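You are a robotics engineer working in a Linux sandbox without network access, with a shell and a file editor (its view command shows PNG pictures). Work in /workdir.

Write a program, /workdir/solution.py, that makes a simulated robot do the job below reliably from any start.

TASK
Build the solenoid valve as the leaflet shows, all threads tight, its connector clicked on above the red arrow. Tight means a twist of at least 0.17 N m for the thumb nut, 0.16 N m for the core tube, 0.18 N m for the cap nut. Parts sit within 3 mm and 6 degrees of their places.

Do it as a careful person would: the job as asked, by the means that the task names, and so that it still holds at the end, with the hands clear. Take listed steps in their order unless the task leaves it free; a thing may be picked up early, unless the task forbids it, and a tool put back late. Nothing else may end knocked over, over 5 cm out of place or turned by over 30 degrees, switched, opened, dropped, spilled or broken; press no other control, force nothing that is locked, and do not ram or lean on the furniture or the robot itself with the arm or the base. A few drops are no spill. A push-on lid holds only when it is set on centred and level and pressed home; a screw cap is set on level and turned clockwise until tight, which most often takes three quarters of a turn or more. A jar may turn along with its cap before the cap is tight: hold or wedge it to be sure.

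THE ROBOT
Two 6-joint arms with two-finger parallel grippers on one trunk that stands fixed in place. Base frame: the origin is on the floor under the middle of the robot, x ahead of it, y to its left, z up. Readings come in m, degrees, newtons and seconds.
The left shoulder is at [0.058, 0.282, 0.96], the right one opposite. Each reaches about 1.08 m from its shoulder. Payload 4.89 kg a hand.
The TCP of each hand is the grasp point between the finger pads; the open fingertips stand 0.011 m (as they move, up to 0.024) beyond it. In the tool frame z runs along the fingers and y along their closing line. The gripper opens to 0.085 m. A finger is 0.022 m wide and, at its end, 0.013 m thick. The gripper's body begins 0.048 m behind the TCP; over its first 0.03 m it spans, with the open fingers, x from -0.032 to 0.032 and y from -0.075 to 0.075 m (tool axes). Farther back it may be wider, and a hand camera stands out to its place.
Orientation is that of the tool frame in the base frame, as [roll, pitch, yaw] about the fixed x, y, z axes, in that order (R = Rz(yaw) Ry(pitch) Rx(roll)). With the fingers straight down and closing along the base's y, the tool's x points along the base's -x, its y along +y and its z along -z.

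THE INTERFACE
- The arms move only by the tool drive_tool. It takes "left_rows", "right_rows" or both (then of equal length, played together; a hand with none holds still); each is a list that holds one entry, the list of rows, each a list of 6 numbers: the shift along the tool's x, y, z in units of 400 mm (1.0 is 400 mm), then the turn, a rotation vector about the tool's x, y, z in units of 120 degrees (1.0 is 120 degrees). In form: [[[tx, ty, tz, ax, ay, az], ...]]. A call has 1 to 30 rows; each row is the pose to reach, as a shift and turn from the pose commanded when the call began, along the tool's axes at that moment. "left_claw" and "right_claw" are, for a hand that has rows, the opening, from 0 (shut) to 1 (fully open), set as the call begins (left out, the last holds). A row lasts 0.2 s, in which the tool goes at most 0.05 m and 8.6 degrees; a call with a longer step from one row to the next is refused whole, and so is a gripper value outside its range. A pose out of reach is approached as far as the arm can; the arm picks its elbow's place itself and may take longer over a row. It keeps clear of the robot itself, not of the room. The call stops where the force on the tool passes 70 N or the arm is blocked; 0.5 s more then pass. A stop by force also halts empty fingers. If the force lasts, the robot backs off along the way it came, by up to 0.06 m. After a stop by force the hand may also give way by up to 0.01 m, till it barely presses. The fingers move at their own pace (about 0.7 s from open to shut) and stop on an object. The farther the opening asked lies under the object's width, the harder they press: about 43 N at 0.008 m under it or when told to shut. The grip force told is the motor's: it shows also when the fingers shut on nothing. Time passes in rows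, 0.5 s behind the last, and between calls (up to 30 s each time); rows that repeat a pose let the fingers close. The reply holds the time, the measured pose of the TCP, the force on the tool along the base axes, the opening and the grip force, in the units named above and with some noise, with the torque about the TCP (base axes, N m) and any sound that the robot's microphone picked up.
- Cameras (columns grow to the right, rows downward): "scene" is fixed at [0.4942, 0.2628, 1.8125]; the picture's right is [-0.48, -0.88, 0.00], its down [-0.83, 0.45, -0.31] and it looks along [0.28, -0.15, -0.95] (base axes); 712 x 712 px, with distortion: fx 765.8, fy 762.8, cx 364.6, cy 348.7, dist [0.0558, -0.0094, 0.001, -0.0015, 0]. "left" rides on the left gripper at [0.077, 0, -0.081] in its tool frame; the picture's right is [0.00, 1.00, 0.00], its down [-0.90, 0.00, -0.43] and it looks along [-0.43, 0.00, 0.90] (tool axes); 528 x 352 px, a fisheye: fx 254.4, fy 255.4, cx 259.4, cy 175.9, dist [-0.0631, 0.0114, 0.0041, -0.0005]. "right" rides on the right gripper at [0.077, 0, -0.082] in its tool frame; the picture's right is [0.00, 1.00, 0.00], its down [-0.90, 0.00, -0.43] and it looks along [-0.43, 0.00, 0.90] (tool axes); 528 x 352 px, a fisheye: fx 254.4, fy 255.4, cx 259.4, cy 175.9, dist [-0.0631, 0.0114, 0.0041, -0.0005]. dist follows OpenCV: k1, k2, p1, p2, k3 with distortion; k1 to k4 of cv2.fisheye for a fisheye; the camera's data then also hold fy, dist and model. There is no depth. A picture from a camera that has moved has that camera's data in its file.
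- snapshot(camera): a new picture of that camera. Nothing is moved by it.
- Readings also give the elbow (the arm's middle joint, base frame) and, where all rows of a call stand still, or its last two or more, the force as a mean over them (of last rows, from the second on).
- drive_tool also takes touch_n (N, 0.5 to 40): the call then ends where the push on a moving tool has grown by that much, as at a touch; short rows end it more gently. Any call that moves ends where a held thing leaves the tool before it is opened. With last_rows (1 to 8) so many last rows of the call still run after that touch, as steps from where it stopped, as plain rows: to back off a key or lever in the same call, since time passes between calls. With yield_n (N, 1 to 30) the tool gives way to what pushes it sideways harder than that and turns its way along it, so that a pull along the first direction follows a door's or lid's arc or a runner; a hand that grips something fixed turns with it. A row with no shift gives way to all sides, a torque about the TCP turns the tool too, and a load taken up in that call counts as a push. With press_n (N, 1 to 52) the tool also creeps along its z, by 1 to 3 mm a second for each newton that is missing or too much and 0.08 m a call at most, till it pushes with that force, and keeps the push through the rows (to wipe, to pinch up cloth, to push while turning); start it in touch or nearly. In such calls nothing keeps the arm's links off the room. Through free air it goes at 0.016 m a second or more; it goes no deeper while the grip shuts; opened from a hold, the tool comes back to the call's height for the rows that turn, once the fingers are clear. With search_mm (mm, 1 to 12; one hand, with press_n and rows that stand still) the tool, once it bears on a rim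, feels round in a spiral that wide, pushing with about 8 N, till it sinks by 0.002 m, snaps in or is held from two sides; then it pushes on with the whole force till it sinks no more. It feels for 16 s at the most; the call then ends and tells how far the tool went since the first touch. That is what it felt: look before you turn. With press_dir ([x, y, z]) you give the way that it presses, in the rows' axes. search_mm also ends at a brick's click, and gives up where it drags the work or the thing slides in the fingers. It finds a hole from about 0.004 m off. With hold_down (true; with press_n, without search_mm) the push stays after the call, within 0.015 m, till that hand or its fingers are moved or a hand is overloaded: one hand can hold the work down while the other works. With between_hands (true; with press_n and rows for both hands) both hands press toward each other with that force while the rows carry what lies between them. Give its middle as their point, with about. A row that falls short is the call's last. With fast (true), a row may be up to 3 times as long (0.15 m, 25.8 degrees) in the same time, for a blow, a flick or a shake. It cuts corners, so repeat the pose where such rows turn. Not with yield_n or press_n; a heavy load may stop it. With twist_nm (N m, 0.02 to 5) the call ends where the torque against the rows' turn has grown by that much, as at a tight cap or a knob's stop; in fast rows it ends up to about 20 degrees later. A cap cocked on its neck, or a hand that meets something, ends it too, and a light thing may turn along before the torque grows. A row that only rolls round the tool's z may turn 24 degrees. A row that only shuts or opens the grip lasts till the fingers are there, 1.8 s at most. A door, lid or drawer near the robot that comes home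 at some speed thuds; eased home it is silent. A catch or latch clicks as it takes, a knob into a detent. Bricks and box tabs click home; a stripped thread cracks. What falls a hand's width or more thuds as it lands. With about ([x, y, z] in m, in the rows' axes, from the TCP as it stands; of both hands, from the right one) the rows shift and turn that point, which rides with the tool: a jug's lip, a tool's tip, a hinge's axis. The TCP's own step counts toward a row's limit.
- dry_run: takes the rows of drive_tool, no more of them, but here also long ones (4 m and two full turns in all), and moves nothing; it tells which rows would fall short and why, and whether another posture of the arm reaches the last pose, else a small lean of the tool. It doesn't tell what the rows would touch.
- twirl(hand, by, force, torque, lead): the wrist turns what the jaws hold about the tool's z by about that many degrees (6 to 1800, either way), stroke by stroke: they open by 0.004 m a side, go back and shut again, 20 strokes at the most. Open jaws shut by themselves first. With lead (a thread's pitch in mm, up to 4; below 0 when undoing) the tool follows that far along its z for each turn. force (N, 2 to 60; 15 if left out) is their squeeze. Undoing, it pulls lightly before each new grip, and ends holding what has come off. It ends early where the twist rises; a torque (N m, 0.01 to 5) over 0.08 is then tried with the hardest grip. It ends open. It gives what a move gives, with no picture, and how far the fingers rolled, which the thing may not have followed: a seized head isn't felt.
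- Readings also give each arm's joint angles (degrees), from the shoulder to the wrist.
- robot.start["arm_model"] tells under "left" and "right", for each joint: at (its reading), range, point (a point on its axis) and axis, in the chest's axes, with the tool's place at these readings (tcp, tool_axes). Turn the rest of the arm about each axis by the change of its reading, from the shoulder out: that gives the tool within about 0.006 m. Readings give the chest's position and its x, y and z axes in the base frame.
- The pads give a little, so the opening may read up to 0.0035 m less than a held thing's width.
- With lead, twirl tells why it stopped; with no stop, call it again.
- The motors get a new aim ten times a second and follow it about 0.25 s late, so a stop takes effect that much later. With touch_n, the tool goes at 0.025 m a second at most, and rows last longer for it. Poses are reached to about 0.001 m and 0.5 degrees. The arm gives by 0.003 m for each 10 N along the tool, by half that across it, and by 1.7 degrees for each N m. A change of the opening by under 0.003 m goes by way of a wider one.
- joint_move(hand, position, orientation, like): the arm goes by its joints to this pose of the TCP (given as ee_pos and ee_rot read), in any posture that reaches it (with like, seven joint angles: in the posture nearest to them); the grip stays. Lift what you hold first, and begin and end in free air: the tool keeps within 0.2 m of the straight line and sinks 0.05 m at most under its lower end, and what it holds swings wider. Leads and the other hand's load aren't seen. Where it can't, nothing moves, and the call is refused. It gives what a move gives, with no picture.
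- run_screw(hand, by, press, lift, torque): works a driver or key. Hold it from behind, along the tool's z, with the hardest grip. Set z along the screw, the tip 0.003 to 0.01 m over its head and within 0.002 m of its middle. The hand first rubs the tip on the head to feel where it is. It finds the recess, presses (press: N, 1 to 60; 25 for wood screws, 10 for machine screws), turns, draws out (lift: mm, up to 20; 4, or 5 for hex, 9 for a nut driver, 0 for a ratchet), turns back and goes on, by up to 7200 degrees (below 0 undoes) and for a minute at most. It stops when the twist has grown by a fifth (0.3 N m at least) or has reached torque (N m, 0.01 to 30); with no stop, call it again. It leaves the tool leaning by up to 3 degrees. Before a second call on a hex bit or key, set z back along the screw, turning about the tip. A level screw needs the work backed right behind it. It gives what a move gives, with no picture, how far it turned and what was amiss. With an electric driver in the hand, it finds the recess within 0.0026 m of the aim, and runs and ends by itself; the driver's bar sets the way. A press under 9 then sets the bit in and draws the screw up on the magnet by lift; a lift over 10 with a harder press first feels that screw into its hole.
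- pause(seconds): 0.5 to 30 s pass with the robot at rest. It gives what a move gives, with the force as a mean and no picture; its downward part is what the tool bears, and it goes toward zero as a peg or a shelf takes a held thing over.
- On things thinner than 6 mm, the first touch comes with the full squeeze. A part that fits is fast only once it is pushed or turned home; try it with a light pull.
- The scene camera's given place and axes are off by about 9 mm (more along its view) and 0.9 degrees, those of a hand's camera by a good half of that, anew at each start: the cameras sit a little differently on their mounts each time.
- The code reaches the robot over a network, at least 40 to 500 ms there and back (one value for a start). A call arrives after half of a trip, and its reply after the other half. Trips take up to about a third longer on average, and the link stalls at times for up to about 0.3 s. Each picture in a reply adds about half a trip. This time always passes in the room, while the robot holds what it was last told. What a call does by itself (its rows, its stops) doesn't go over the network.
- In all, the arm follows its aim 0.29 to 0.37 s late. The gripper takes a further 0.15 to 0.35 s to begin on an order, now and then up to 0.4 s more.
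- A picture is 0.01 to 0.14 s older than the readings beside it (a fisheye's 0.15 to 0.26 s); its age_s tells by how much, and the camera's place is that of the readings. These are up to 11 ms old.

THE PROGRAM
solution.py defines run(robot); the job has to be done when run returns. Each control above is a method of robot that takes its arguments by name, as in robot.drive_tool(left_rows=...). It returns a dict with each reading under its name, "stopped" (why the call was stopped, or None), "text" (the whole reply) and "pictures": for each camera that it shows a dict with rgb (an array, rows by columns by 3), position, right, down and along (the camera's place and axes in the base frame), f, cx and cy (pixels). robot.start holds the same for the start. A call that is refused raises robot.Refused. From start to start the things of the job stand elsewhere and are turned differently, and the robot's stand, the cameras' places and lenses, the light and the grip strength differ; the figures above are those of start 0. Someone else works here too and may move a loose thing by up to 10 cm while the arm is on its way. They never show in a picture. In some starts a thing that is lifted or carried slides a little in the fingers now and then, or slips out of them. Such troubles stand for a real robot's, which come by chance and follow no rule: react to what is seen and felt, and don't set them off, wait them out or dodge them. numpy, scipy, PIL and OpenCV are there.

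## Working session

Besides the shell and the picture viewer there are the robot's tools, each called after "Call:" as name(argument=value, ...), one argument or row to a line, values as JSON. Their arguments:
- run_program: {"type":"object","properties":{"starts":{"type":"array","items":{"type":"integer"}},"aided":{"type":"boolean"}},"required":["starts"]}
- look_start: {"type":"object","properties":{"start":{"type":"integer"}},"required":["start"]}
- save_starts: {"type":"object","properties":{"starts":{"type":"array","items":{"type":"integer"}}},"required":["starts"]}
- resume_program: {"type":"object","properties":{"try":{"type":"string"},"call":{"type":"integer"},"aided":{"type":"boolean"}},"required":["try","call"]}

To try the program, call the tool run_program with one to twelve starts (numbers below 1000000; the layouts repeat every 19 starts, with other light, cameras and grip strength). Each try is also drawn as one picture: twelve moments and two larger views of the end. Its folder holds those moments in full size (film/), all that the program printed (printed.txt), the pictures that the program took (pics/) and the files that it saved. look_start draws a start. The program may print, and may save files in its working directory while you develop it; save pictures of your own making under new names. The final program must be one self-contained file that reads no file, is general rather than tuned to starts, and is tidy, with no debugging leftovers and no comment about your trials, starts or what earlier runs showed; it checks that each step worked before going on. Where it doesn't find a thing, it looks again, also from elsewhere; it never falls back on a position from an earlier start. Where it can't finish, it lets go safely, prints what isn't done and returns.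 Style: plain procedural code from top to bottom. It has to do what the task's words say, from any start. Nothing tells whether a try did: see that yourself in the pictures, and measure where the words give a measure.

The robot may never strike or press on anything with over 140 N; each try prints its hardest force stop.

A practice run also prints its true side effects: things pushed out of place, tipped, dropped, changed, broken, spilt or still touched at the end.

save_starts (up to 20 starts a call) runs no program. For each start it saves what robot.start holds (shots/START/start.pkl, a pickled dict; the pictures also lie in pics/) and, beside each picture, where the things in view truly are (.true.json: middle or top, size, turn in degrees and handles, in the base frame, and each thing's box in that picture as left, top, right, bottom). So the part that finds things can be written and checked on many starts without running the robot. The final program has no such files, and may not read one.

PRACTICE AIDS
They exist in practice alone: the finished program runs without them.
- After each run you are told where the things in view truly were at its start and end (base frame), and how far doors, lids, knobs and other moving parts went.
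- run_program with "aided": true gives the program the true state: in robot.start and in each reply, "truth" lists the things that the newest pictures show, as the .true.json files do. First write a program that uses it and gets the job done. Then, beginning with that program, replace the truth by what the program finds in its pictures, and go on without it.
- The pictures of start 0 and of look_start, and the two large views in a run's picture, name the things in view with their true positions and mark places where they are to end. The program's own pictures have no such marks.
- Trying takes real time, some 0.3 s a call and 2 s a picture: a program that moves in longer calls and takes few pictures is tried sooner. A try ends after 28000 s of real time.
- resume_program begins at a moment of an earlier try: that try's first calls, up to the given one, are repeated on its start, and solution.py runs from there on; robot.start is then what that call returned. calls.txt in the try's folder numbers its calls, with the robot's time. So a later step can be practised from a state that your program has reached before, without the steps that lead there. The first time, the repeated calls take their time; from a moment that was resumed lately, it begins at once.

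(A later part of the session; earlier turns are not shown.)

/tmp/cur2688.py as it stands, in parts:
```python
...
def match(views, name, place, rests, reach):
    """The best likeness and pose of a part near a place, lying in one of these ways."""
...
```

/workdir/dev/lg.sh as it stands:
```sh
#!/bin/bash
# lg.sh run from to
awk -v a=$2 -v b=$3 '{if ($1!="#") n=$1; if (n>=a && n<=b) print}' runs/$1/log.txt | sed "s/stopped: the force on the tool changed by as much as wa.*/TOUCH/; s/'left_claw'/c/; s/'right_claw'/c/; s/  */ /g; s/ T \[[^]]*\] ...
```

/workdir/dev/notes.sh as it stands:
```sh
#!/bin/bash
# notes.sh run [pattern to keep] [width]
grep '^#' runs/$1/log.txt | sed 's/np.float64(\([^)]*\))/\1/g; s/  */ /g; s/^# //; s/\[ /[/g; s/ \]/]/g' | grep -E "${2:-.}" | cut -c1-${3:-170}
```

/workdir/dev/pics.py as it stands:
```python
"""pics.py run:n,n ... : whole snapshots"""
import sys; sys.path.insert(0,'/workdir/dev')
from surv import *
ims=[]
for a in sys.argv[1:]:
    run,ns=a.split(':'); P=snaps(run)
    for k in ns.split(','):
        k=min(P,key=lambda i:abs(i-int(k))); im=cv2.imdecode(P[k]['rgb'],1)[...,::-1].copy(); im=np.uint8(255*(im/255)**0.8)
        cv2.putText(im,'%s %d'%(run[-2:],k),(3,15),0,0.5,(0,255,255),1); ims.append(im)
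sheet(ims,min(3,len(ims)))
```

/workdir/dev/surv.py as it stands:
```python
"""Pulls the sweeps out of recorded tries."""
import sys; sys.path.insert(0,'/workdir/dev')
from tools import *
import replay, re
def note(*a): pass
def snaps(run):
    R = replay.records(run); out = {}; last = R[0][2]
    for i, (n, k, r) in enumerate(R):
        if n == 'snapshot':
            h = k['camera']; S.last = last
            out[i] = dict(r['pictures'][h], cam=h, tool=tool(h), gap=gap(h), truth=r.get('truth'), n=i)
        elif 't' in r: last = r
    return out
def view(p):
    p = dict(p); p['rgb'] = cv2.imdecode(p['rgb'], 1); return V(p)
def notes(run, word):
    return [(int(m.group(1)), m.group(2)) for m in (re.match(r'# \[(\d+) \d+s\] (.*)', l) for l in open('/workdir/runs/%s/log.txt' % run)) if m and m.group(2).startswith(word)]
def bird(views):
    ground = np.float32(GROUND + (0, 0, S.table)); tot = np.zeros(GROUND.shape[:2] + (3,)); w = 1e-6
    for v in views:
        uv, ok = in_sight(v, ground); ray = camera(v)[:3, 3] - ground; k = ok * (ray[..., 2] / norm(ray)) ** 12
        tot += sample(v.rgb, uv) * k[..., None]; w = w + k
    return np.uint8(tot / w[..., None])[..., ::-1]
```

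```bash
cd /workdir; dev/notes.sh 019_start43 . 150 | grep -v " seen " | awk -F'[][ ]' '$2>=385 && $2<=430 || $2>=485 && $2<=530' | grep -v felt; dev/lg.sh 019_start43 399 426 150
```

```text
[397 1316s] hold coil slid 3.2 alike 0.51 0.63 fit [-0.46 0.21 -0.06] yaw 0.2 <true [717. -130. 885.] yaw -69 tilt 3>
[397 1316s] valve [0.97 -0.36] yaw -0.09 sup 0.68 
[405 1330s] down coil aimed [0.22 -0.23] at [-0.18 -0.83] over stop 49.1 [0. -0.6 -1.3] True 
[410 1339s] down coil aimed [0.22 -0.23] at [-1.04 0.45] over stop 39.4 [-0.8 0.7 -1.5] True 
[412 1342s] down coil aimed [0.22 -0.23] at [-1.24 0.35] over stop 35.8 [-0.5 0.2 -2.5] True 
[415 1346s] down coil aimed [0.22 -0.23] at [-0.84 0.25] over stop 31.9 [-0.5 -0.6 -2.3] True 
[417 1349s] down coil aimed [0.22 -0.23] at [-0.67 0.21] over stop 27.5 [-4.1 -0.7 -3.] True 
[419 1352s] down coil aimed [0.22 -0.23] at [-0.57 0.45] over stop 24.3 [-2.4 1.4 -2.6] True 
[421 1355s] down coil aimed [0.22 -0.23] at [-0.31 0.36] over stop 20.5 [-2.7 0.1 -3.6] True 
[424 1360s] down coil aimed [0.22 -0.23] at [-0.51 0.21] over stop 14.1 [-0.1 0.7 -2.5] True 
[426 1367s] TROUBLE coil the coil does not go in 
[429 1380s] set down coil 0.66 
[486 1550s] examined coil 734.82 0.7 0.99 [] 
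[486 1550s] found coil [928.07 -376.42 739.18] -69.0 0 <true [928. -377. 740.] yaw -69 tilt 0>
[486 1550s] plan coil build right [928.07 -376.42 776.15 20.97 0.] 17.82 None 
[489 1563s] held coil [0.99 0. 37.22] 44.0 19.2 
[493 1571s] hold coil slid 0.0 alike 0.85 0.85 fit [-0.45 0.86 -0.57] yaw 0.5 <true [716. -130. 902.] yaw -72 tilt 0>
[493 1571s] valve [0.82 -0.07] yaw -0.09 sup 0.62 
[502 1590s] down coil aimed [0.48 -0.16] at [0.28 0.34] over stop 48.4 [0.6 0.3 -1.5] True 
[504 1594s] down coil aimed [0.48 -0.16] at [-0.82 0.24] over stop 33.5 [0.2 0.7 -3.1] True 
[506 1597s] down coil aimed [0.48 -0.16] at [-0.12 0.34] over stop 28.7 [-0.9 0.2 -2.3] True 
[508 1600s] down coil aimed [0.48 -0.16] at [-0.1 0.48] over stop 23.7 [-2.5 1.5 -1.7] True 
[510 1603s] down coil aimed [0.48 -0.16] at [0.04 0.46] over stop 20.1 [-1. 0.5 -1.9] True 
[512 1607s] down coil aimed [0.48 -0.16] at [-0.08 0.32] over stop 11.4 [-2. 3.5 -3.7] True 
[514 1610s] down coil aimed [0.48 -0.16] at [0.02 0.32] over stop 7.2 [-2.1 3.3 -3.2] True 
[517 1615s] down coil aimed [0.48 -0.16] at [-0.76 0.36] over stop 1.7 [0.5 0.4 -2.7] True 
[523 1625s] inspected coil [0.18 -0.77 1.29] tilt 0.7 yaw 2.4 [0.74 0.74 0.42 0.31 0.18] <true [716. -129. 815.] yaw -69 tilt 0>
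[523 1625s] plan coil ring restage left [918.38 -20.17 767.24 -10. 15.] None [863.94 -60.69 767.24 -10. 15.] 
[529 1642s] examined coil ring 120.27 0.79 0.58 [] 
[529 1642s] found coil ring [915.61 -20.1 739.56] -0.0 0 <true [915. -20. 740.] yaw -106 tilt 0>
[529 1642s] plan coil ring restage right [919.61 -20.1 766.81 0. 15.] None [864. -60. 767.24 0. 15.] 
399 1322.1 r 3 [-0.1 -0.6 -0. 0. 0. 0. ] -> [ 716.5 -129. 905.9] [179.9, 0.0, -158.8] F [-0.2, 0.2, -1.6] g 44.1 18.9 
400 1323.5 r 3 [ 0.4 -0.3 -0. 0. 0. 0. ] -> [ 716.6 -129. 906.1] [179.9, 0.0, -158.8] F [0.1, -0.8, -2.3] g 44.1 18.6 
401 1324.9 r 3 [ 0.5 -0.2 -0. 0. 0. 0. ] -> [ 716.1 -130.3 905.7] [179.9, 0.0, -158.8] F [0.2, 0.3, -1.6] g 44.1 19.1 
402 1326.3 r 3 [-0.1 0.4 0. 0. 0. 0. ] -> [ 715.1 -129.9 905.1] [179.9, 0.0, -158.8] F [-0.4, 0.0, -2.4] g 44.1 19.3 
403 1327.7 r 3 [-0.5 -0.1 -0. 0. 0. 0. ] -> [ 716.7 -130.2 905.6] [179.9, 0.0, -158.8] F [-1.2, -0.3, -1.8] g 44.1 18.7 
404 1329.1 r 3 [0.3 0.5 0. 0. 0. 0. ] -> [ 716.2 -129.9 904.6] [179.9, 0.0, -158.8] F [1.7, -1.1, -2.5] g 44.1 19.0 
405 1330.4 r {'touch_n': 3} 30 [ 0. -0.1 55.1 0. 0. 0. ] -> [ 715.8 -130.5 902.6] [179.9, 0.0, -158.8] F [0.0, -0.6, -1.3] g 44.1 19.3 stopped in row 
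# [405 1330s] down coil aimed [ 0.22 -0.23] at [-0.18 -0.83] over stop 49.1 [ 0. -0.6 -1.3] True 
406 1332.0 r {'press_n': 3} 4 [-0.5 0.7 0. 0. 0. 0. ] -> [ 715.5 -129.5 901.9] [-180.0, -0.3, -158.8] F [-1.3, -1.2, 0.7] g 44.1 19.4 
407 1333.7 r {'press_n': 3} 4 [-0.4 0.2 -0. 0. 0. 0. ] -> [ 715.7 -129.5 901.9] [179.9, -0.5, -158.8] F [-4.1, -2.0, 1.8] g 44.1 18.8 
408 1335.2 r {'press_n': 3} 4 [ 0.7 -0.3 0. 0. 0. 0. ] -> [ 715.6 -129.6 902. ] [179.8, -0.3, -158.8] F [-2.6, -0.5, -0.1] g 44.1 18.8 
409 1336.8 r {'press_n': 3} 4 [0.1 0.1 0. 0. 0. 0. ] -> [ 715.2 -129.7 899.9] [179.9, -0.1, -158.8] F [-0.86, -0.38, -0.22] g 44.1 19.2 
# [409 1337s] felt in 3 [-0.84 -0.05] -2.7 [-0.86 -0.38 -0.22] 
410 1338.8 r {'touch_n': 3} 30 [-0.1 -0.1 50.4 0. 0. 0. ] -> [ 715. -129.2 892.9] [179.9, -0.1, -158.8] F [-0.8, 0.7, -1.5] g 44.1 19.4 stopped in row
# [410 1339s] down coil aimed [ 0.22 -0.23] at [-1.04 0.45] over stop 39.4 [-0.8 0.7 -1.5] True 
411 1340.4 r {'press_n': 3} 4 [-0.8 -0.8 -0. 0. 0. 0. ] -> [ 715.2 -129.1 891. ] [179.9, -0.4, -158.8] F [-3.2, -1.5, -0.1] g 44.1 19.0 
# [411 1340s] felt in 0 [-1.04 0.47] -1.9 [-3.2 -1.5 -0.1] 
412 1341.8 r {'touch_n': 3} 30 [-0.3 -0.1 41.5 0. 0. 0. ] -> [ 714.8 -129.3 889.3] [179.9, -0.1, -158.8] F [-0.5, 0.2, -2.5] g 44.1 19.9 stopped in ro
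# [412 1342s] down coil aimed [ 0.22 -0.23] at [-1.24 0.35] over stop 35.8 [-0.5 0.2 -2.5] True 
413 1343.4 r {'press_n': 3} 4 [-1. -0.8 -0. 0. 0. 0. ] -> [ 715.6 -129.3 887.9] [179.8, -0.6, -158.8] F [-6.5, -1.5, -0.1] g 44.1 19.4 
414 1345.0 r {'press_n': 3} 4 [1. 0.1 0. 0. 0. 0. ] -> [ 715.2 -129.4 886.9] [179.8, -0.3, -158.8] F [-3.4, 0.2, -1.4] g 44.1 19.0 
# [414 1345s] felt in 1 [-1. 0.26] -2.4 [-3.4 0.2 -1.4] 
415 1346.2 r {'touch_n': 3} 30 [-0.2 -0.1 37.4 0. 0. 0. ] -> [ 715.2 -129.4 885.4] [179.9, -0.1, -158.8] F [-0.5, -0.6, -2.3] g 44.1 19.3 stopped in r
# [415 1346s] down coil aimed [ 0.22 -0.23] at [-0.84 0.25] over stop 31.9 [-0.5 -0.6 -2.3] True 
416 1347.8 r {'press_n': 3} 4 [-0.7 -0.5 -0. 0. 0. 0. ] -> [ 715.6 -129.4 883.9] [179.8, -0.4, -158.8] F [-6.7, -2.0, 1.4] g 44.1 19.7 
# [416 1348s] felt in 0 [-0.66 0.24] -1.5 [-6.7 -2. 1.4] 
417 1349.4 r {'touch_n': 3} 28 [-0.2 -0.1 34.4 0. 0. 0. ] -> [ 715.4 -129.5 881. ] [179.8, -0.1, -158.8] F [-4.1, -0.7, -3.0] g 44.1 19.3 stopped in r
# [417 1349s] down coil aimed [ 0.22 -0.23] at [-0.67 0.21] over stop 27.5 [-4.1 -0.7 -3. ] True 
418 1351.0 r {'press_n': 3} 4 [0.5 0. 0. 0. 0. 0. ] -> [ 715.5 -129.3 879.3] [179.7, -0.2, -158.8] F [-3.7, -1.7, -1.5] g 44.1 19.3 
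# [418 1351s] felt in 0 [-0.66 0.45] -1.7 [-3.7 -1.7 -1.5] 
419 1352.4 r {'touch_n': 3} 24 [-0.1 -0.2 29.8 0. 0. 0. ] -> [ 715.7 -129.4 877.8] [179.5, -0.3, -158.8] F [-2.4, 1.4, -2.6] g 44.1 19.4 stopped in ro
# [419 1352s] down coil aimed [ 0.22 -0.23] at [-0.57 0.45] over stop 24.3 [-2.4 1.4 -2.6] True 
420 1354.0 r {'press_n': 3} 4 [0.2 0.2 0. 0. 0. 0. ] -> [ 715.6 -129.8 875.5] [179.7, -0.1, -158.8] F [-3.3, 0.3, -1.0] g 44.1 19.3 
# [420 1354s] felt in 0 [-0.49 -0.03] -2.3 [-3.3 0.3 -1. ] 
421 1355.3 r {'touch_n': 3} 21 [-0. -0.1 26. 0. 0. 0. ] -> [ 716. -129.4 874. ] [179.6, -0.4, -158.8] F [-2.7, 0.1, -3.6] g 44.1 19.6 stopped in row 3
# [421 1355s] down coil aimed [ 0.22 -0.23] at [-0.31 0.36] over stop 20.5 [-2.7 0.1 -3.6] True 
422 1356.9 r {'press_n': 3} 4 [0.4 0.1 0. 0. 0. 0. ] -> [ 715.5 -129.4 872.7] [179.9, -0.2, -158.7] F [-5.8, -2.4, 0.9] g 44.1 19.0 
423 1358.5 r {'press_n': 3} 4 [ 1. -0. 0. 0. 0. 0.] -> [ 715.2 -129.6 871.6] [179.8, 0.2, -158.7] F [-1.2, 0.2, -1.8] g 44.1 19.0 
# [423 1358s] felt in 1 [-0.68 0.19] -2.4 [-1.2 0.2 -1.8] 
424 1360.3 r {'touch_n': 3} 19 [ 0.1 -0.1 22.1 0. 0. 0. ] -> [ 715.3 -129.6 867.6] [179.8, 0.3, -158.7] F [-0.1, 0.7, -2.5] g 44.1 19.5 stopped in row
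# [424 1360s] down coil aimed [ 0.22 -0.23] at [-0.51 0.21] over stop 14.1 [-0.1 0.7 -2.5] True 
425 1361.9 r {'press_n': 3} 4 [-0.4 -0.4 0. 0. 0. 0. ] -> [ 715.4 -129.5 864.4] [179.7, 0.0, -158.7] F [-3.4, 1.5, 0.0] g 44.1 19.3 
# [425 1362s] felt in 0 [-0.63 0.3 ] -3.2 [-3.4 1.5 0. ] 
426 1367.3 r 23 [ 0. 0.3 -63.2 0. 0. 0. ] -> [ 715.8 -129.8 925.9] [179.8, 0.3, -158.7] F [0.0, 0.7, -1.7] g 44.1 19.4 
# [426 1367s] TROUBLE coil the coil does not go in 
```

```bash
cd /workdir; cat > dev/downs.py <<'E'
import re,glob,sys,collections
D=collections.defaultdict(list)
for f in sorted(glob.glob('/workdir/runs/*/log.txt')):
    if f.split('/')[-2][:3]<sys.argv[1]: continue
    cur=None
    for l in open(f):
        m=re.match(r'# \[\d+ \d+s\] down (.*) aimed .* over stop (\S+)',l)
        if m:
            if cur is None or cur[0]!=m.group(1): cur=(m.group(1),[]); D[m.group(1)].append(cur[1])
            cur[1].append(m.group(2))
        elif ' inspected ' in l or ' hold ' in l: cur=None
for k,v in D.items(): print(k,' '.join('>'.join(x) for x in v))
E
python3 dev/downs.py 018
```

```text
strainer 0.8 0.6 -0.5 1.0 1.0 0.9 1.7 1.6 0.6 0.8 3.6>-0.8 4.3>1.6
diaphragm 0.1 0.3 5.3>-0.1 0.3 -0.0 0.1 0.1 -0.0 -0.0 -0.2 0.3 0.2
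large spring -1.3 -1.2 -1.4 -1.2 9.7>-1.2 -1.1 -0.9 -1.4 -1.1 -1.1 10.4>5.5>-1.2 9.8>-1.3
bonnet -0.1 0.5 11.6>8.4>4.3>0.9 0.1 18.2>14.5>7.7 21.7 21.7 0.4 0.2 6.6>3.8>0.0 6.2>0.4 0.2 0.1 -1.0 6.2>0.3
thumb nut 4.7>0.2 5.2>-0.0 -0.0 0.1 5.6>-0.0 5.1>-0.2 0.1 -0.2 -4.1 0.1 1.6 -0.1 -0.2 4.7>-0.1 -0.1 0.2 5.2>-0.1 4.8>-0.1 0.3 -0.3 4.9>0.2 -0.4 4.9>-0.1 5.6>0.3 0.2
plunger 6.5>-0.1 6.1>0.1 0.1 0.0 6.0>-0.1 0.0 0.2 5.7>-0.7 6.5>0.0 -0.1
small spring -0.9 -4.6 -1.0 -1.2 -0.9 -0.8 -0.8 -1.0 -1.1 -1.2 -1.0
core tube 0.3 0.0 0.6 3.7 0.2 0.2 0.2 0.5 0.2 -0.1 0.3
coil 35.8>5.2>0.4 0.7 0.9 48.1>0.3 48.1>0.6 49.8>44.1>37.2 49.8 49.1>39.4>35.8>31.9>27.5>24.3>20.5>14.1 48.4>33.5>28.7>23.7>20.1>11.4>7.2>1.7 0.7 47.1 48.6>40.4>17.0>8.5>3.8>0.6 47.7>31.8>26.0>3.3>0.3 22.6>18.1>12.8>2.6>1.0
coil ring 5.2>0.1 0.2 0.1 0.2 0.3 0.3 5.8>3.2>-0.0 0.4 4.6>0.3 0.3
cap nut 1.4 1.3 1.4 1.6 1.4 1.5 1.5 1.3 1.4 1.7
connector 1.3 1.7 0.2 2.0 0.2 1.2 2.0>-6.7 -3.4 2.1 0.5 1.1
```

```bash
cd /workdir; dev/notes.sh 019_start57 . 150 | grep -v " seen " | awk -F'[][ ]' '$2>=128 && $2<=140 || $2>=170 && $2<=200 || $2>=545'; dev/lg.sh 019_start57 133 138 190;  dev/lg.sh 019_start57 562 594 190
```

```text
[129 340s] inspected large spring [0.58 0.06 0.41] tilt 0.6 yaw -0.0 [0.55 0.58 0.46 0.17 0.01] <true [776. 135. 779.] yaw 172 tilt 0>
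[129 340s] plan bonnet build left [670.7 363.76 772.58 -60. 0.] 41.49 None 
[133 348s] examined bonnet 509.27 0.77 0.9 [24.6] 
[133 348s] found bonnet [670.3 364.32 739.38] -119.1 0 <true [671. 365. 740.] yaw 61 tilt 0>
[133 348s] plan bonnet build left [670.3 364.32 771.96 -60. 0.] 41.69 None 
[136 356s] held bonnet [0.95 0. 32.42] 26.4 0.1 
[137 358s] TROUBLE bonnet the bonnet is not gripped as meant 
[176 481s] sighted left [775.1 135.12 739.38] -17.39 0.75 <true [775. 136. 740.] yaw -17 tilt 0>
[176 481s] arrow 111 0 
[184 506s] examined bonnet 1272.34 0.76 0.98 [] 
[184 506s] found bonnet [681.75 336.82 739.38] -118.6 0 <true [682. 337. 740.] yaw 61 tilt 0>
[184 506s] plan bonnet build left [681.75 336.82 771.96 0. 0.] -78.75 None 
[187 517s] held bonnet [-0.41 0. 32.52] 36.1 19.7 
[190 523s] hold bonnet slid 0.0 alike 0.64 0.64 fit [-0.75 -0.12 -1.09] yaw -0.1 <true [776. 134. 825.] yaw -17 tilt 1>
[190 523s] valve [0.03 -0.04] yaw 0.47 sup 0.54 
[196 540s] down bonnet aimed [-0.36 0.13] at [0.64 0.33] over stop 0.2 [-1.1 -0.1 -3.] True 
[548 2110s] inspected cap nut [0.3 -0.13 0.84] tilt 0.6 yaw 0.0 [0.61 0.57 0.41 0.32 0.14] <true [776. 135. 866.] yaw 26 tilt 0>
[552 2118s] inspected coil [-0.03 -0.57 0.54] tilt 0.1 yaw 3.2 [0.8 0.79 0.6 0.41 0.31] <true [775. 135. 815.] yaw -14 tilt 0>
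[552 2118s] plan connector build right [672.67 -258.71 775.89 -92.58 0.] 73.12 None 
[557 2133s] examined connector 137.76 0.68 0.92 [] 
[557 2133s] found connector [673. -258.73 740.19] 177.8 0 <true [673. -259. 740.] yaw 178 tilt 0>
[557 2133s] plan connector build right [673. -258.73 776.08 -92.25 0.] 73.12 None 
[560 2142s] held connector [-0.29 0. 35.81] 25.9 18.7 
[564 2151s] hold connector slid 0.0 alike 0.52 0.52 fit [-0.27 0.66 -1.85] yaw 1.1 <true [767. 101. 901.] yaw -17 tilt 0>
[564 2151s] valve [0.45 0.69] yaw 0.27 sup 0.67 
[568 2165s] down connector aimed [0.3 0.24] at [0.3 0.04] over stop 2.0 [0. -0.1 0.5] True 
[569 2167s] pressed 14 6.8 [-1.17 -0.63 12.06] [] 
[570 2170s] pressed 19 1.5 [-0.48 0.18 16.5] [] 
[571 2172s] felt in 0 [-0.68 -0.01] -2.8 [-4.2 -1.1 2.9] 
[572 2174s] down connector aimed [0.3 0.24] at [-0.68 -0.] over stop -6.7 [-0.4 -0.5 0.5] True 
[573 2176s] pressed 14 -1.7 [-3.34 -2.09 12.28] [] 
[574 2179s] pressed 19 -5.1 [-4.1 -2.61 16.7] [] 
[588 2203s] hold connector slid 0.0 alike 0.19 0.25 fit [0.15 -0.27 0.37] yaw -1.0 <true [768. 99. 863.] yaw -15 tilt 0>
[588 2203s] valve [0.33 0.51] yaw 0.03 sup 0.58 
[592 2215s] down connector aimed [0.09 0.01] at [0.08 -0.36] over stop -3.4 [-0.2 -2.6 1.9] False 
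[592 2215s] TROUBLE connector nothing bears the connector 
[596 2230s] set down connector -2.23 
[637 2357s] sighted left [775.08 134.98 739.38] -17.06 0.59 <true [775. 136. 740.] yaw -17 tilt 0>
[637 2357s] arrow 208 0 
[641 2368s] inspected coil [-0.13 0.03 0.85] tilt 0.0 yaw 3.4 [0.8 0.8 0.53 0.4 0.24] <true [775. 135. 815.] yaw -13 tilt 0>
[641 2368s] plan connector build right [717.84 -259.28 775.89 74.18 0.] 72.94 None 
[650 2394s] sighted right [775.7 135.97 740.19] -16.73 0.56 <true [775. 136. 740.] yaw -17 tilt 0>
[650 2394s] arrow 369 0 
[658 2418s] examined connector 260.89 0.58 0.99 [] 
[658 2418s] found connector [717.86 -258.68 740.19] -15.1 0 <true [717. -259. 740.] yaw -15 tilt 0>
[658 2418s] plan connector build right [717.86 -258.68 776.08 74.86 0.] 73.27 None 
[661 2428s] held connector [-0.01 0. 34.51] 26.0 18.7 
[665 2437s] hold connector slid 0.0 alike 0.79 0.79 fit [0.38 0.4 -1.65] yaw 0.7 <true [764. 100. 900.] yaw -17 tilt 0>
[665 2437s] valve [0.47 0.84] yaw 0.09 sup 0.68 
[673 2456s] down connector aimed [-0.03 0.44] at [-0.24 0.58] over stop 2.1 [-1. -0.2 0.2] True 
[674 2459s] pressed 14 0.4 [-5.55 -3.09 9.91] ['heard: snap'] 
[681 2472s] inspected connector [1.27 0.06 0.77] tilt 1.0 yaw 3.6 [0.75 0.74 0.52 0.23 0.15] <true [767. 100. 827.] yaw -14 tilt 0>
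133 348.2 snap l 
# [133 348s] examined bonnet 509.27 0.77 0.9 [24.6] 
# [133 348s] found bonnet [670.3 364.32 739.38] -119.1 0 <true [671. 365. 740.] yaw 61 tilt 0>
# [133 348s] plan bonnet build left [670.3 364.32 771.96 -60. 0. ] 41.69 None 
134 352.0 l {c: 0.544} 5 [ 0.4 1.1 14. 0.1 -0.1 -0.2] -> [670.1 364.1 785.8] [-179.7, 0.2, 120.3] F [0.35, 0.16, 0.08] g 46.4 0.1 cpu 1.3
135 353.8 l {'touch_n': 5} 4 [ 0. 0.1 13.8 0. 0. 0. ] -> [670.9 363.7 771.7] [-179.7, 0.2, 120.3] F [0.2, -0.7, -0.5] g 46.4 0.1 
136 356.1 l {c: 0.308} 3 [0. 0. 0. 0. 0. 0.] -> [670.9 363.7 771.8] [-179.7, 0.2, 120.3] F [-0.04, -0.17, -0.1] g 26.4 0.1 
# [136 356s] held bonnet [ 0.95 0. 32.42] 26.4 0.1 
137 358.3 l {c: 0.544} 3 [0. 0. 0. 0. 0. 0.] -> [670.9 363.7 771.8] [-179.7, 0.2, 120.3] F [-0.04, 0.02, -0.12] g 46.3 0.1 
# [137 358s] TROUBLE bonnet the bonnet is not gripped as meant 
138 360.5 l 6 [ -0.2 -0.4 -70. 0. 0. 0. ] -> [670.8 363.4 842.2] [-179.7, 0.2, 120.3] F [0.0, 0.1, 0.4] g 46.3 0.0 
562 2149.2 r 28 [ 324.5 85.3 -112.2 0.3 -0.1 -149.3] -> [772.7 63.2 887.9] [179.9, -0.2, -123.1] F [0.1, -0.1, 0.0] g 25.9 18.5 
563 2151.1 r 5 [-27.5 27.2 -49.2 0.1 -0.2 -16.2] -> [765.8 99.8 937.1] [-179.9, -0.1, -106.7] F [-0.8, 0.6, 0.1] g 25.9 18.0 
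564 2151.1 snap r 
# [564 2151s] hold connector slid 0.0 alike 0.52 0.52 fit [-0.27 0.66 -1.85] yaw 1.1 <true [767. 101. 901.] yaw -17 tilt 0>
# [564 2151s] valve [0.45 0.69] yaw 0.27 sup 0.67 
565 2153.9 r 3 [ 0. 0. 0. 0. 0. -1.7] -> [765.8 99.6 937. ] [-179.9, -0.1, -105.1] F [-0.1, 0.5, -0.3] g 25.9 18.3 
566 2155.5 r 3 [-1.1 -1.6 0. 0. 0. 0. ] -> [767.3 100.7 936.6] [-179.9, -0.1, -105.1] F [-0.3, 0.4, -0.2] g 25.9 18.0 
567 2162.5 r {'touch_n': 3} 30 [-0.1 0.1 64.1 0. 0. 0. ] -> [767.9 100.5 873.2] [-179.9, -0.1, -105.1] F [0.0, 0.8, -0.3] g 25.9 18.4 
568 2164.7 r {'touch_n': 3} 9 [-0. 0. 9.2 0. 0. 0. ] -> [767.9 100.3 870. ] [-179.9, -0.1, -105.1] F [0.0, -0.1, 0.5] g 25.9 18.9 stopped in row 6 (right hand): the force on the tool changed
# [568 2165s] down connector aimed [0.3 0.24] at [0.3 0.04] over stop 2.0 [ 0. -0.1 0.5] True 
569 2167.3 r {'press_n': 14} 8 [0. 0. 0. 0. 0. 0.] -> [768. 100.7 869.4] [-179.7, 0.0, -105.1] F [-1.17, -0.63, 12.06] g 25.9 18.4 
# [569 2167s] pressed 14 6.8 [-1.17 -0.63 12.06] [] 
570 2169.9 r {'press_n': 19} 8 [0. 0. 0. 0. 0. 0.] -> [767. 100.3 864.1] [-180.0, 0.0, -105.0] F [-0.48, 0.18, 16.5] g 25.9 18.2 
# [570 2170s] pressed 19 1.5 [-0.48 0.18 16.5 ] [] 
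571 2171.7 r {'press_n': 3} 4 [-0.1 -0.7 0. 0. 0. 0. ] -> [767. 100.3 861.3] [180.0, -0.2, -105.1] F [-4.2, -1.1, 2.9] g 25.9 18.4 heard: snap 
# [571 2172s] felt in 0 [-0.68 -0.01] -2.8 [-4.2 -1.1 2.9] 
572 2173.5 r {'touch_n': 3} 4 [ 0. 0. -2.7 0. 0. 0. ] -> [766.9 100.2 861.3] [-179.9, 0.0, -105.1] F [-0.4, -0.5, 0.5] g 25.9 17.9 stopped in row 4 (right hand): the force on the tool change
# [572 2174s] down connector aimed [0.3 0.24] at [-0.68 -0. ] over stop -6.7 [-0.4 -0.5 0.5] True 
573 2176.1 r {'press_n': 14} 8 [0. 0. 0. 0. 0. 0.] -> [766.7 100.1 860.9] [-179.8, 0.2, -105.1] F [-3.34, -2.09, 12.28] g 25.9 18.6 
# [573 2176s] pressed 14 -1.7 [-3.34 -2.09 12.28] [] 
574 2178.7 r {'press_n': 19} 8 [0. 0. 0. 0. 0. 0.] -> [766.6 99.9 857.5] [-179.7, 0.1, -105.1] F [-4.1, -2.61, 16.7] g 25.9 17.8 
# [574 2179s] pressed 19 -5.1 [-4.1 -2.61 16.7 ] [] 
575 2180.4 r {'press_n': 3} 4 [ 0.5 0.4 -0. 0. 0. 0. ] -> [766.6 99.9 857.6] [-179.8, 0.0, -105.1] F [-1.8, -0.4, 3.0] g 25.9 17.6 
576 2182.2 r {'press_n': 3} 4 [-0.8 -0.4 0. 0. 0. 0. ] -> [766.7 100. 857.6] [-179.9, -0.1, -105.1] F [-2.4, -1.9, 2.4] g 25.9 18.1 
577 2184.0 r {'press_n': 3} 4 [0.5 0. 0. 0. 0. 0. ] -> [766.6 100. 857.6] [-179.9, 0.0, -105.1] F [-0.8, -0.8, 2.5] g 25.9 18.7 
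578 2185.7 r {'press_n': 3} 4 [-1.3 -1.2 0. 0. 0. 0. ] -> [766.8 100. 857.6] [180.0, -0.1, -105.1] F [-4.5, -2.2, 2.4] g 25.9 18.6 
579 2187.5 r {'press_n': 3} 4 [0.5 0.7 0. 0. 0. 0. ] -> [766.8 100. 857.6] [180.0, -0.1, -105.1] F [-3.7, -2.9, 2.3] g 25.9 18.0 
580 2189.2 r {'press_n': 3} 4 [0.6 0. 0. 0. 0. 0. ] -> [766.7 99.9 857.6] [180.0, 0.0, -105.1] F [-1.3, 0.2, 1.8] g 25.9 18.1 
581 2191.0 r {'press_n': 3} 4 [-1.6 -0.2 -0. 0. 0. 0. ] -> [766.8 100.1 857.7] [180.0, -0.3, -105.1] F [-2.0, -4.3, 3.7] g 25.9 17.7 
582 2192.8 r {'press_n': 3} 4 [1. 0. 0. 0. 0. 0.] -> [766.8 100. 857.6] [180.0, -0.2, -105.1] F [-4.7, -2.0, 3.6] g 25.9 18.3 
583 2194.5 r {'press_n': 3} 4 [0.2 0.2 0. 0. 0. 0. ] -> [766.8 100. 857.6] [179.9, -0.2, -105.1] F [-3.6, -2.8, 3.7] g 25.9 17.5 
584 2196.3 r {'press_n': 3} 4 [0.4 0.6 0. 0. 0. 0. ] -> [766.7 100. 857.6] [-179.9, 0.0, -105.1] F [-1.1, -1.0, 2.7] g 25.9 18.2 
585 2198.1 r {'press_n': 3} 4 [ 0.8 -1.8 0. 0. 0. 0. ] -> [766.8 99.9 857.6] [179.9, 0.0, -105.1] F [-5.0, 0.0, 2.3] g 25.9 18.4 
586 2199.8 r {'press_n': 3} 4 [-0.3 0.6 0. 0. 0. 0. ] -> [766.8 99.9 857.6] [180.0, 0.0, -105.1] F [-3.0, 0.7, 3.6] g 25.9 18.7 
587 2203.4 r 13 [ 0. 0. -35.8 0. 0. 0. ] -> [768. 99.1 893.8] [-179.9, 0.0, -105.1] F [0.2, -0.3, -0.3] g 25.9 17.9 heard: pop 
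588 2203.4 snap r 
# [588 2203s] hold connector slid 0.0 alike 0.19 0.25 fit [ 0.15 -0.27 0.37] yaw -1.0 <true [768. 99. 863.] yaw -15 tilt 0>
# [588 2203s] valve [0.33 0.51] yaw 0.03 sup 0.58 
589 2205.9 r 3 [ 0. 0. 0. 0. 0. -2.1] -> [767.9 99.1 893.6] [-179.9, -0.1, -103.1] F [-0.7, -0.1, 0.1] g 25.9 18.1 
590 2207.5 r 3 [-1.1 1.5 -0. 0. 0. 0. ] -> [767.7 100.4 892.3] [-179.9, -0.1, -103.1] F [-0.2, 0.5, 0.2] g 25.9 18.8 
591 2211.9 r {'touch_n': 3} 17 [-0. 0. 19.8 0. 0. 0. ] -> [766.8 100.5 873.3] [-179.9, -0.1, -103.1] F [-0.4, -0.3, 0.4] g 25.9 17.9 
592 2214.7 r {'touch_n': 3} 9 [-0. 0. 9.3 0. 0. 0. ] -> [766.8 100.2 864.6] [-179.9, -0.2, -103.1] F [-0.2, -2.6, 1.9] g 25.9 18.4 
# [592 2215s] down connector aimed [0.09 0.01] at [ 0.08 -0.36] over stop -3.4 [-0.2 -2.6 1.9] False 
# [592 2215s] TROUBLE connector nothing bears the connector 
593 2216.6 r 5 [ 0. -0. -12. 0. 0. 0.] -> [766.8 100.6 876.9] [-179.9, -0.1, -103.1] F [-0.8, 0.1, -0.1] g 25.9 18.6 
594 2223.7 r 28 [297. -29.5 77.7 -0.1 -0. -0. ] -> [ 729.3 -195.8 798.7] [-179.9, 0.0, -103.1] F [-0.7, 0.2, 0.0] g 25.9 18.7 
```

```bash
cd /workdir; dev/lg.sh 019_start49 336 342 190; dev/lg.sh 019_start53 194 199 190; dev/lg.sh 019_start53 226 229 190;  dev/lg.sh 019_start64 772 778 190; dev/notes.sh 019_start49 . 150 | awk -F'[][ ]' '$2>=60 && $2<=70 || $2>=270' | cut -c1-110
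```

```text
336 1171.0 snap r 
337 1174.6 r {c: 1.0} 10 [169.4 -79.7 -0.5 -0. 0.1 0. ] -> [ 849.1 -421.5 917.9] [-180.0, -0.3, -115.0] F [-0.04, -0.62, 0.22] g 85.2 0.1 
338 1174.6 snap r 
# [338 1175s] seen valve body 0.64 [779.41 -50.69 740. ] 83 0 <true [780. -51. 740.] yaw -97 tilt 0>
# [338 1175s] seen coil ring 0.79 [ 753.87 -281.28 740. ] 0 0 <true [ 754. -281. 740.] yaw -55 tilt 0>
# [338 1175s] seen coil 0.63 [ 932.13 -144.72 740. ] -21 0 <true [ 932. -143. 740.] yaw -20 tilt 0>
# [338 1175s] seen core tube 0.5 [ 868.54 -238.48 740. ] 0 0 <true [ 868. -238. 740.] yaw 24 tilt 0>
# [338 1175s] seen connector 0.42 [ 984.28 -277.2 740. ] 59 0 <true [ 984. -275. 740.] yaw 59 tilt 0>
# [338 1175s] seen plunger 0.27 [1100.14 -254.53 740. ] 0 0 <true [1099. -252. 740.] yaw 130 tilt 0>
# [338 1175s] seen small spring 0.25 [ 800.23 -271.69 740. ] 0 0 <true [ 800. -272. 740.] yaw -19 tilt 0>
339 1208.4 r {c: 1.0} 13 [-183.7 -11.5 -23.1 -0.2 -0.3 65. ] -> [ 939.2 -257.9 942.2] [179.9, 0.0, 179.9] F [0.0, 0.07, 0.93] g 85.2 0.0 cpu 47.4
340 1208.4 snap r 
# [340 1208s] TROUBLE plunger no free way for the right hand 
# [340 1208s] TROUBLE plunger no free way for the right hand 
# [340 1208s] TROUBLE plunger no free way for the right hand 
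# [340 1208s] TROUBLE plunger no free way for the right hand 
341 1212.4 l {c: 1.0} 5 [-0.7 0.5 1.4 0.2 -0.1 0.2] -> [430.7 380. 981.1] [179.8, -0.1, 179.7] F [-0.17, -0.14, 0.14] g 84.8 0.1 cpu 1.7
# rss 339 cpu 250
194 557.2 r {c: 1.0} 16 [77.8 21.1 3.6 -0.2 0.2 90. ] -> [ 678.7 -103. 815.7] [179.9, -0.1, 106.2] F [0.05, -0.17, 0.03] g 85.0 0.0 
195 557.2 snap r 
196 564.0 r {c: 1.0} 28 [-40.9 0.1 0.6 -0.2 -0.2 179.8] -> [ 690.3 -143.2 814.9] [179.9, 0.3, -73.5] F [0.31, 0.13, 0.14] g 85.0 0.0 
197 564.0 snap r 
# [197 564s] examined strainer 2.2 0.21 0.92 [-23.19 -40.57 216.06 -75.72 -4.43 -34.09] 
# [197 564s] searched strainer [ 684.53 -123.04 740. ] 46.22 False 
198 571.7 r {c: 1.0} 19 [ 152.3 317.1 -165.3 0.3 0.1 106.5] -> [ 430.4 -380.3 979.5] [-179.9, 0.2, 180.0] F [-0.45, -0.04, -0.11] g 85.0 0.0 cpu 2.9
# [198 572s] TROUBLE strainer no free way for the left hand 
199 576.0 l {c: 1.0} 16 [-228.9 138.4 79.9 -0.4 0.4 -90.2] -> [659.7 520.4 899.5] [179.7, -0.1, -90.0] F [0.44, 0.32, 0.09] g 85.4 0.0 
226 628.6 r {c: 1.0} 9 [154. 1.8 -0.3 0. -0. 0.2] -> [ 848.6 -408.5 899. ] [-179.9, 0.1, -90.3] F [0.0, -0.3, -0.45] g 85.0 0.1 
227 628.6 snap r 
# [227 629s] seen valve body 0.65 [859.24 -94.94 740. ] -176 0 <true [858. -95. 740.] yaw -176 tilt 0>
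# [227 629s] seen diaphragm 0.87 [694.67 349.93 740. ] 0 0 <true [694. 350. 740.] yaw 15 tilt 0>
# [227 629s] seen coil 0.81 [741.51 9.4 740. ] -177 0 <true [741. 10. 740.] yaw -177 tilt 0>
# [227 629s] seen coil ring 0.79 [ 804.52 -281.03 740. ] 0 0 <true [ 805. -280. 740.] yaw 45 tilt 0>
# [227 629s] seen cap nut 0.66 [ 726.3 -367.79 740. ] 0 0 <true [ 726. -367. 740.] yaw 2 tilt 0>
# [227 629s] seen bonnet 0.66 [848.17 221.85 740. ] 99 0 <true [848. 221. 740.] yaw -81 tilt 0>
# [227 629s] seen plunger 0.59 [662.66 -26.51 740. ] 0 0 <true [663. -25. 740.] yaw 133 tilt 0>
# [227 629s] seen core tube 0.54 [ 911.2 -272.58 740. ] 0 0 <true [ 910. -273. 740.] yaw -20 tilt 0>
# [227 629s] seen small spring 0.44 [751.43 101.6 740. ] 0 0 <true [751. 101. 740.] yaw 138 tilt 0>
# [227 629s] seen thumb nut 0.4 [922.08 345.87 740. ] 0 0 <true [922. 345. 740.] yaw -76 tilt 0>
# [227 629s] seen large spring 0.4 [866.66 368.85 740. ] 0 0 <true [866. 368. 740.] yaw -115 tilt 0>
# [227 629s] seen connector 0.32 [ 685.3 -124.2 740. ] -57 0 <true [ 686. -124. 740.] yaw -56 tilt 0>
# [227 629s] seen thumb nut 0.31 [941.02 100.21 740. ] 0 0 <true [940. 99. 740.] yaw -121 tilt 0>
228 662.8 r {c: 1.0} 16 [-26.4 418.6 -81.7 -0. 0.2 89.7] -> [ 429.4 -381.3 979.4] [179.9, 0.2, -179.9] F [-0.93, -0.07, 0.03] g 85.0 0.0 cpu 64.7
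# [228 663s] TROUBLE strainer no free way for the left hand 
229 666.7 l {c: 1.0} 14 [-229.6 211.9 98.4 -0.3 0.1 -55.1] -> [659.9 590.6 879.9] [-180.0, 0.1, -125.1] F [0.66, 0.12, 0.01] g 85.4 0.1 
772 2550.1 l {c: 1.0} 16 [77.8 21.8 7.1 -0.3 -0.3 89.8] -> [595.7 667.1 813.9] [179.9, 0.1, 121.8] F [-0.14, -0.11, 0.35] g 84.7 0.1 
773 2550.1 snap l 
774 2557.3 l {c: 1.0} 28 [ -41.2 1.3 -1. -0.2 0.2 -180. ] -> [618. 632.6 815.1] [179.9, 0.1, -58.5] F [0.02, 0.12, 0.34] g 84.7 0.0 
775 2557.3 snap l 
# [775 2557s] examined cap nut 9.22 0.23 0.85 [] 
# [775 2557s] searched cap nut [607.98 649.74 740. ] 47.59 False 
776 2563.3 l {c: 1.0} 20 [ 116.9 292.6 -164.6 0.2 -0. 121.5] -> [431. 377.5 980.4] [179.9, 0.0, 180.0] F [-0.54, -0.64, -0.08] g 84.7 0.0 
# [776 2563s] TROUBLE cap nut no free way for the right hand 
777 2565.6 l {c: 1.0} 5 [ 1. 2.5 0.4 0.1 -0. -0. ] -> [430.2 380.5 979.5] [179.9, 0.0, -179.9] F [0.01, -0.1, 0.18] g 84.7 0.1 
778 2567.7 r {c: 1.0} 5 [-0.4 0.1 -0.4 -0.4 0.1 0.5] -> [ 429.6 -380.2 979.6] [179.9, 0.1, 180.0] F [-0.18, 0.15, 0.39] g 85.0 0.1 
# rss 352 cpu 530
[67 168s] calibrated right [779.67 -51.43 738.9] -97.05 [-0.25 -8.83 -0.05] [0.68 0.71 0.67 0.74 0.66 0.64 0.7
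[67 168s] arrow 697 0 
[67 168s] seen diaphragm 0.75 [880.55 -7.86 740.] 0 0 <true [880. -8. 740.] yaw -70 tilt 0>
[67 168s] seen coil ring 0.74 [754.01 -281.29 740.] 0 0 <true [754. -281. 740.] yaw -55 tilt 0>
[67 168s] seen bonnet 0.7 [771.89 144.13 740.] -4 0 <true [772. 143. 740.] yaw 175 tilt 0>
[67 168s] seen strainer 0.63 [690.78 -92.42 740.] 0 0 <true [690. -92. 740.] yaw -147 tilt 0>
[67 168s] seen core tube 0.54 [868.49 -238.25 740.] 0 0 <true [868. -238. 740.] yaw 24 tilt 0>
[67 168s] seen coil 0.49 [932.68 -144.86 740.] -20 0 <true [932. -143. 740.] yaw -20 tilt 0>
[67 168s] seen thumb nut 0.47 [712.05 212.58 740.] 0 0 <true [712. 212. 740.] yaw 117 tilt 0>
[67 168s] seen large spring 0.47 [786.37 253.07 740.] 0 0 <true [786. 252. 740.] yaw 171 tilt 0>
[67 168s] seen connector 0.36 [985.14 -276.68 740.] 59 0 <true [984. -275. 740.] yaw 59 tilt 0>
[67 168s] seen cap nut 0.3 [674.44 -257.02 740.] 0 0 <true [675. -257. 740.] yaw -106 tilt 0>
[67 168s] seen thumb nut 0.29 [942.92 29.34 740.] 0 0 <true [943. 29. 740.] yaw -94 tilt 0>
[67 168s] seen small spring 0.22 [801.1 -272.52 740.] 0 0 <true [800. -272. 740.] yaw -19 tilt 0>
[67 168s] plan strainer build left [690.78 -92.42 774.71 0. 0.] -20.0 None 
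[271 986s] inspected thumb nut [0.52 -0.4 0.28] tilt 0.2 yaw 0.0 [0.64 0.57 0.28 0.22 0.14] <true [785. -4. 78
[271 986s] TROUBLE plunger the plunger has not been seen 
[301 1052s] seen valve body 0.46 [780.16 -51.07 740.] -97 0 <true [780. -51. 740.] yaw -97 tilt 0>
[301 1052s] seen coil ring 0.73 [753.78 -281.67 740.] 0 0 <true [754. -281. 740.] yaw -55 tilt 0>
[301 1052s] seen core tube 0.54 [868.35 -238.57 740.] 0 0 <true [868. -238. 740.] yaw 24 tilt 0>
[301 1052s] seen coil 0.49 [932.84 -144.49 740.] -20 0 <true [932. -143. 740.] yaw -20 tilt 0>
[301 1052s] seen connector 0.27 [985.62 -276.23 740.] 63 0 <true [984. -275. 740.] yaw 59 tilt 0>
[301 1052s] seen small spring 0.2 [800.35 -272.9 740.] 0 0 <true [800. -272. 740.] yaw -19 tilt 0>
[308 1104s] examined plunger 15.1 0.31 0.52 [] 
[308 1104s] searched plunger [1105.77 366.96 740.] 15.42 True 
[308 1104s] TROUBLE plunger no way to take hold of the plunger 
[338 1175s] seen valve body 0.64 [779.41 -50.69 740.] 83 0 <true [780. -51. 740.] yaw -97 tilt 0>
[338 1175s] seen coil ring 0.79 [753.87 -281.28 740.] 0 0 <true [754. -281. 740.] yaw -55 tilt 0>
[338 1175s] seen coil 0.63 [932.13 -144.72 740.] -21 0 <true [932. -143. 740.] yaw -20 tilt 0>
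[338 1175s] seen core tube 0.5 [868.54 -238.48 740.] 0 0 <true [868. -238. 740.] yaw 24 tilt 0>
[338 1175s] seen connector 0.42 [984.28 -277.2 740.] 59 0 <true [984. -275. 740.] yaw 59 tilt 0>
[338 1175s] seen plunger 0.27 [1100.14 -254.53 740.] 0 0 <true [1099. -252. 740.] yaw 130 tilt 0>
[338 1175s] seen small spring 0.25 [800.23 -271.69 740.] 0 0 <true [800. -272. 740.] yaw -19 tilt 0>
[340 1208s] TROUBLE plunger no free way for the right hand 
[340 1208s] TROUBLE plunger no free way for the right hand 
[340 1208s] TROUBLE plunger no free way for the right hand 
[340 1208s] TROUBLE plunger no free way for the right hand 
rss 339 cpu 250
```

```bash
cd /workdir; python3 dev/pics.py 019_start49:3,20,22,24,26,29,31,33,301
```

```text
(no output)
```

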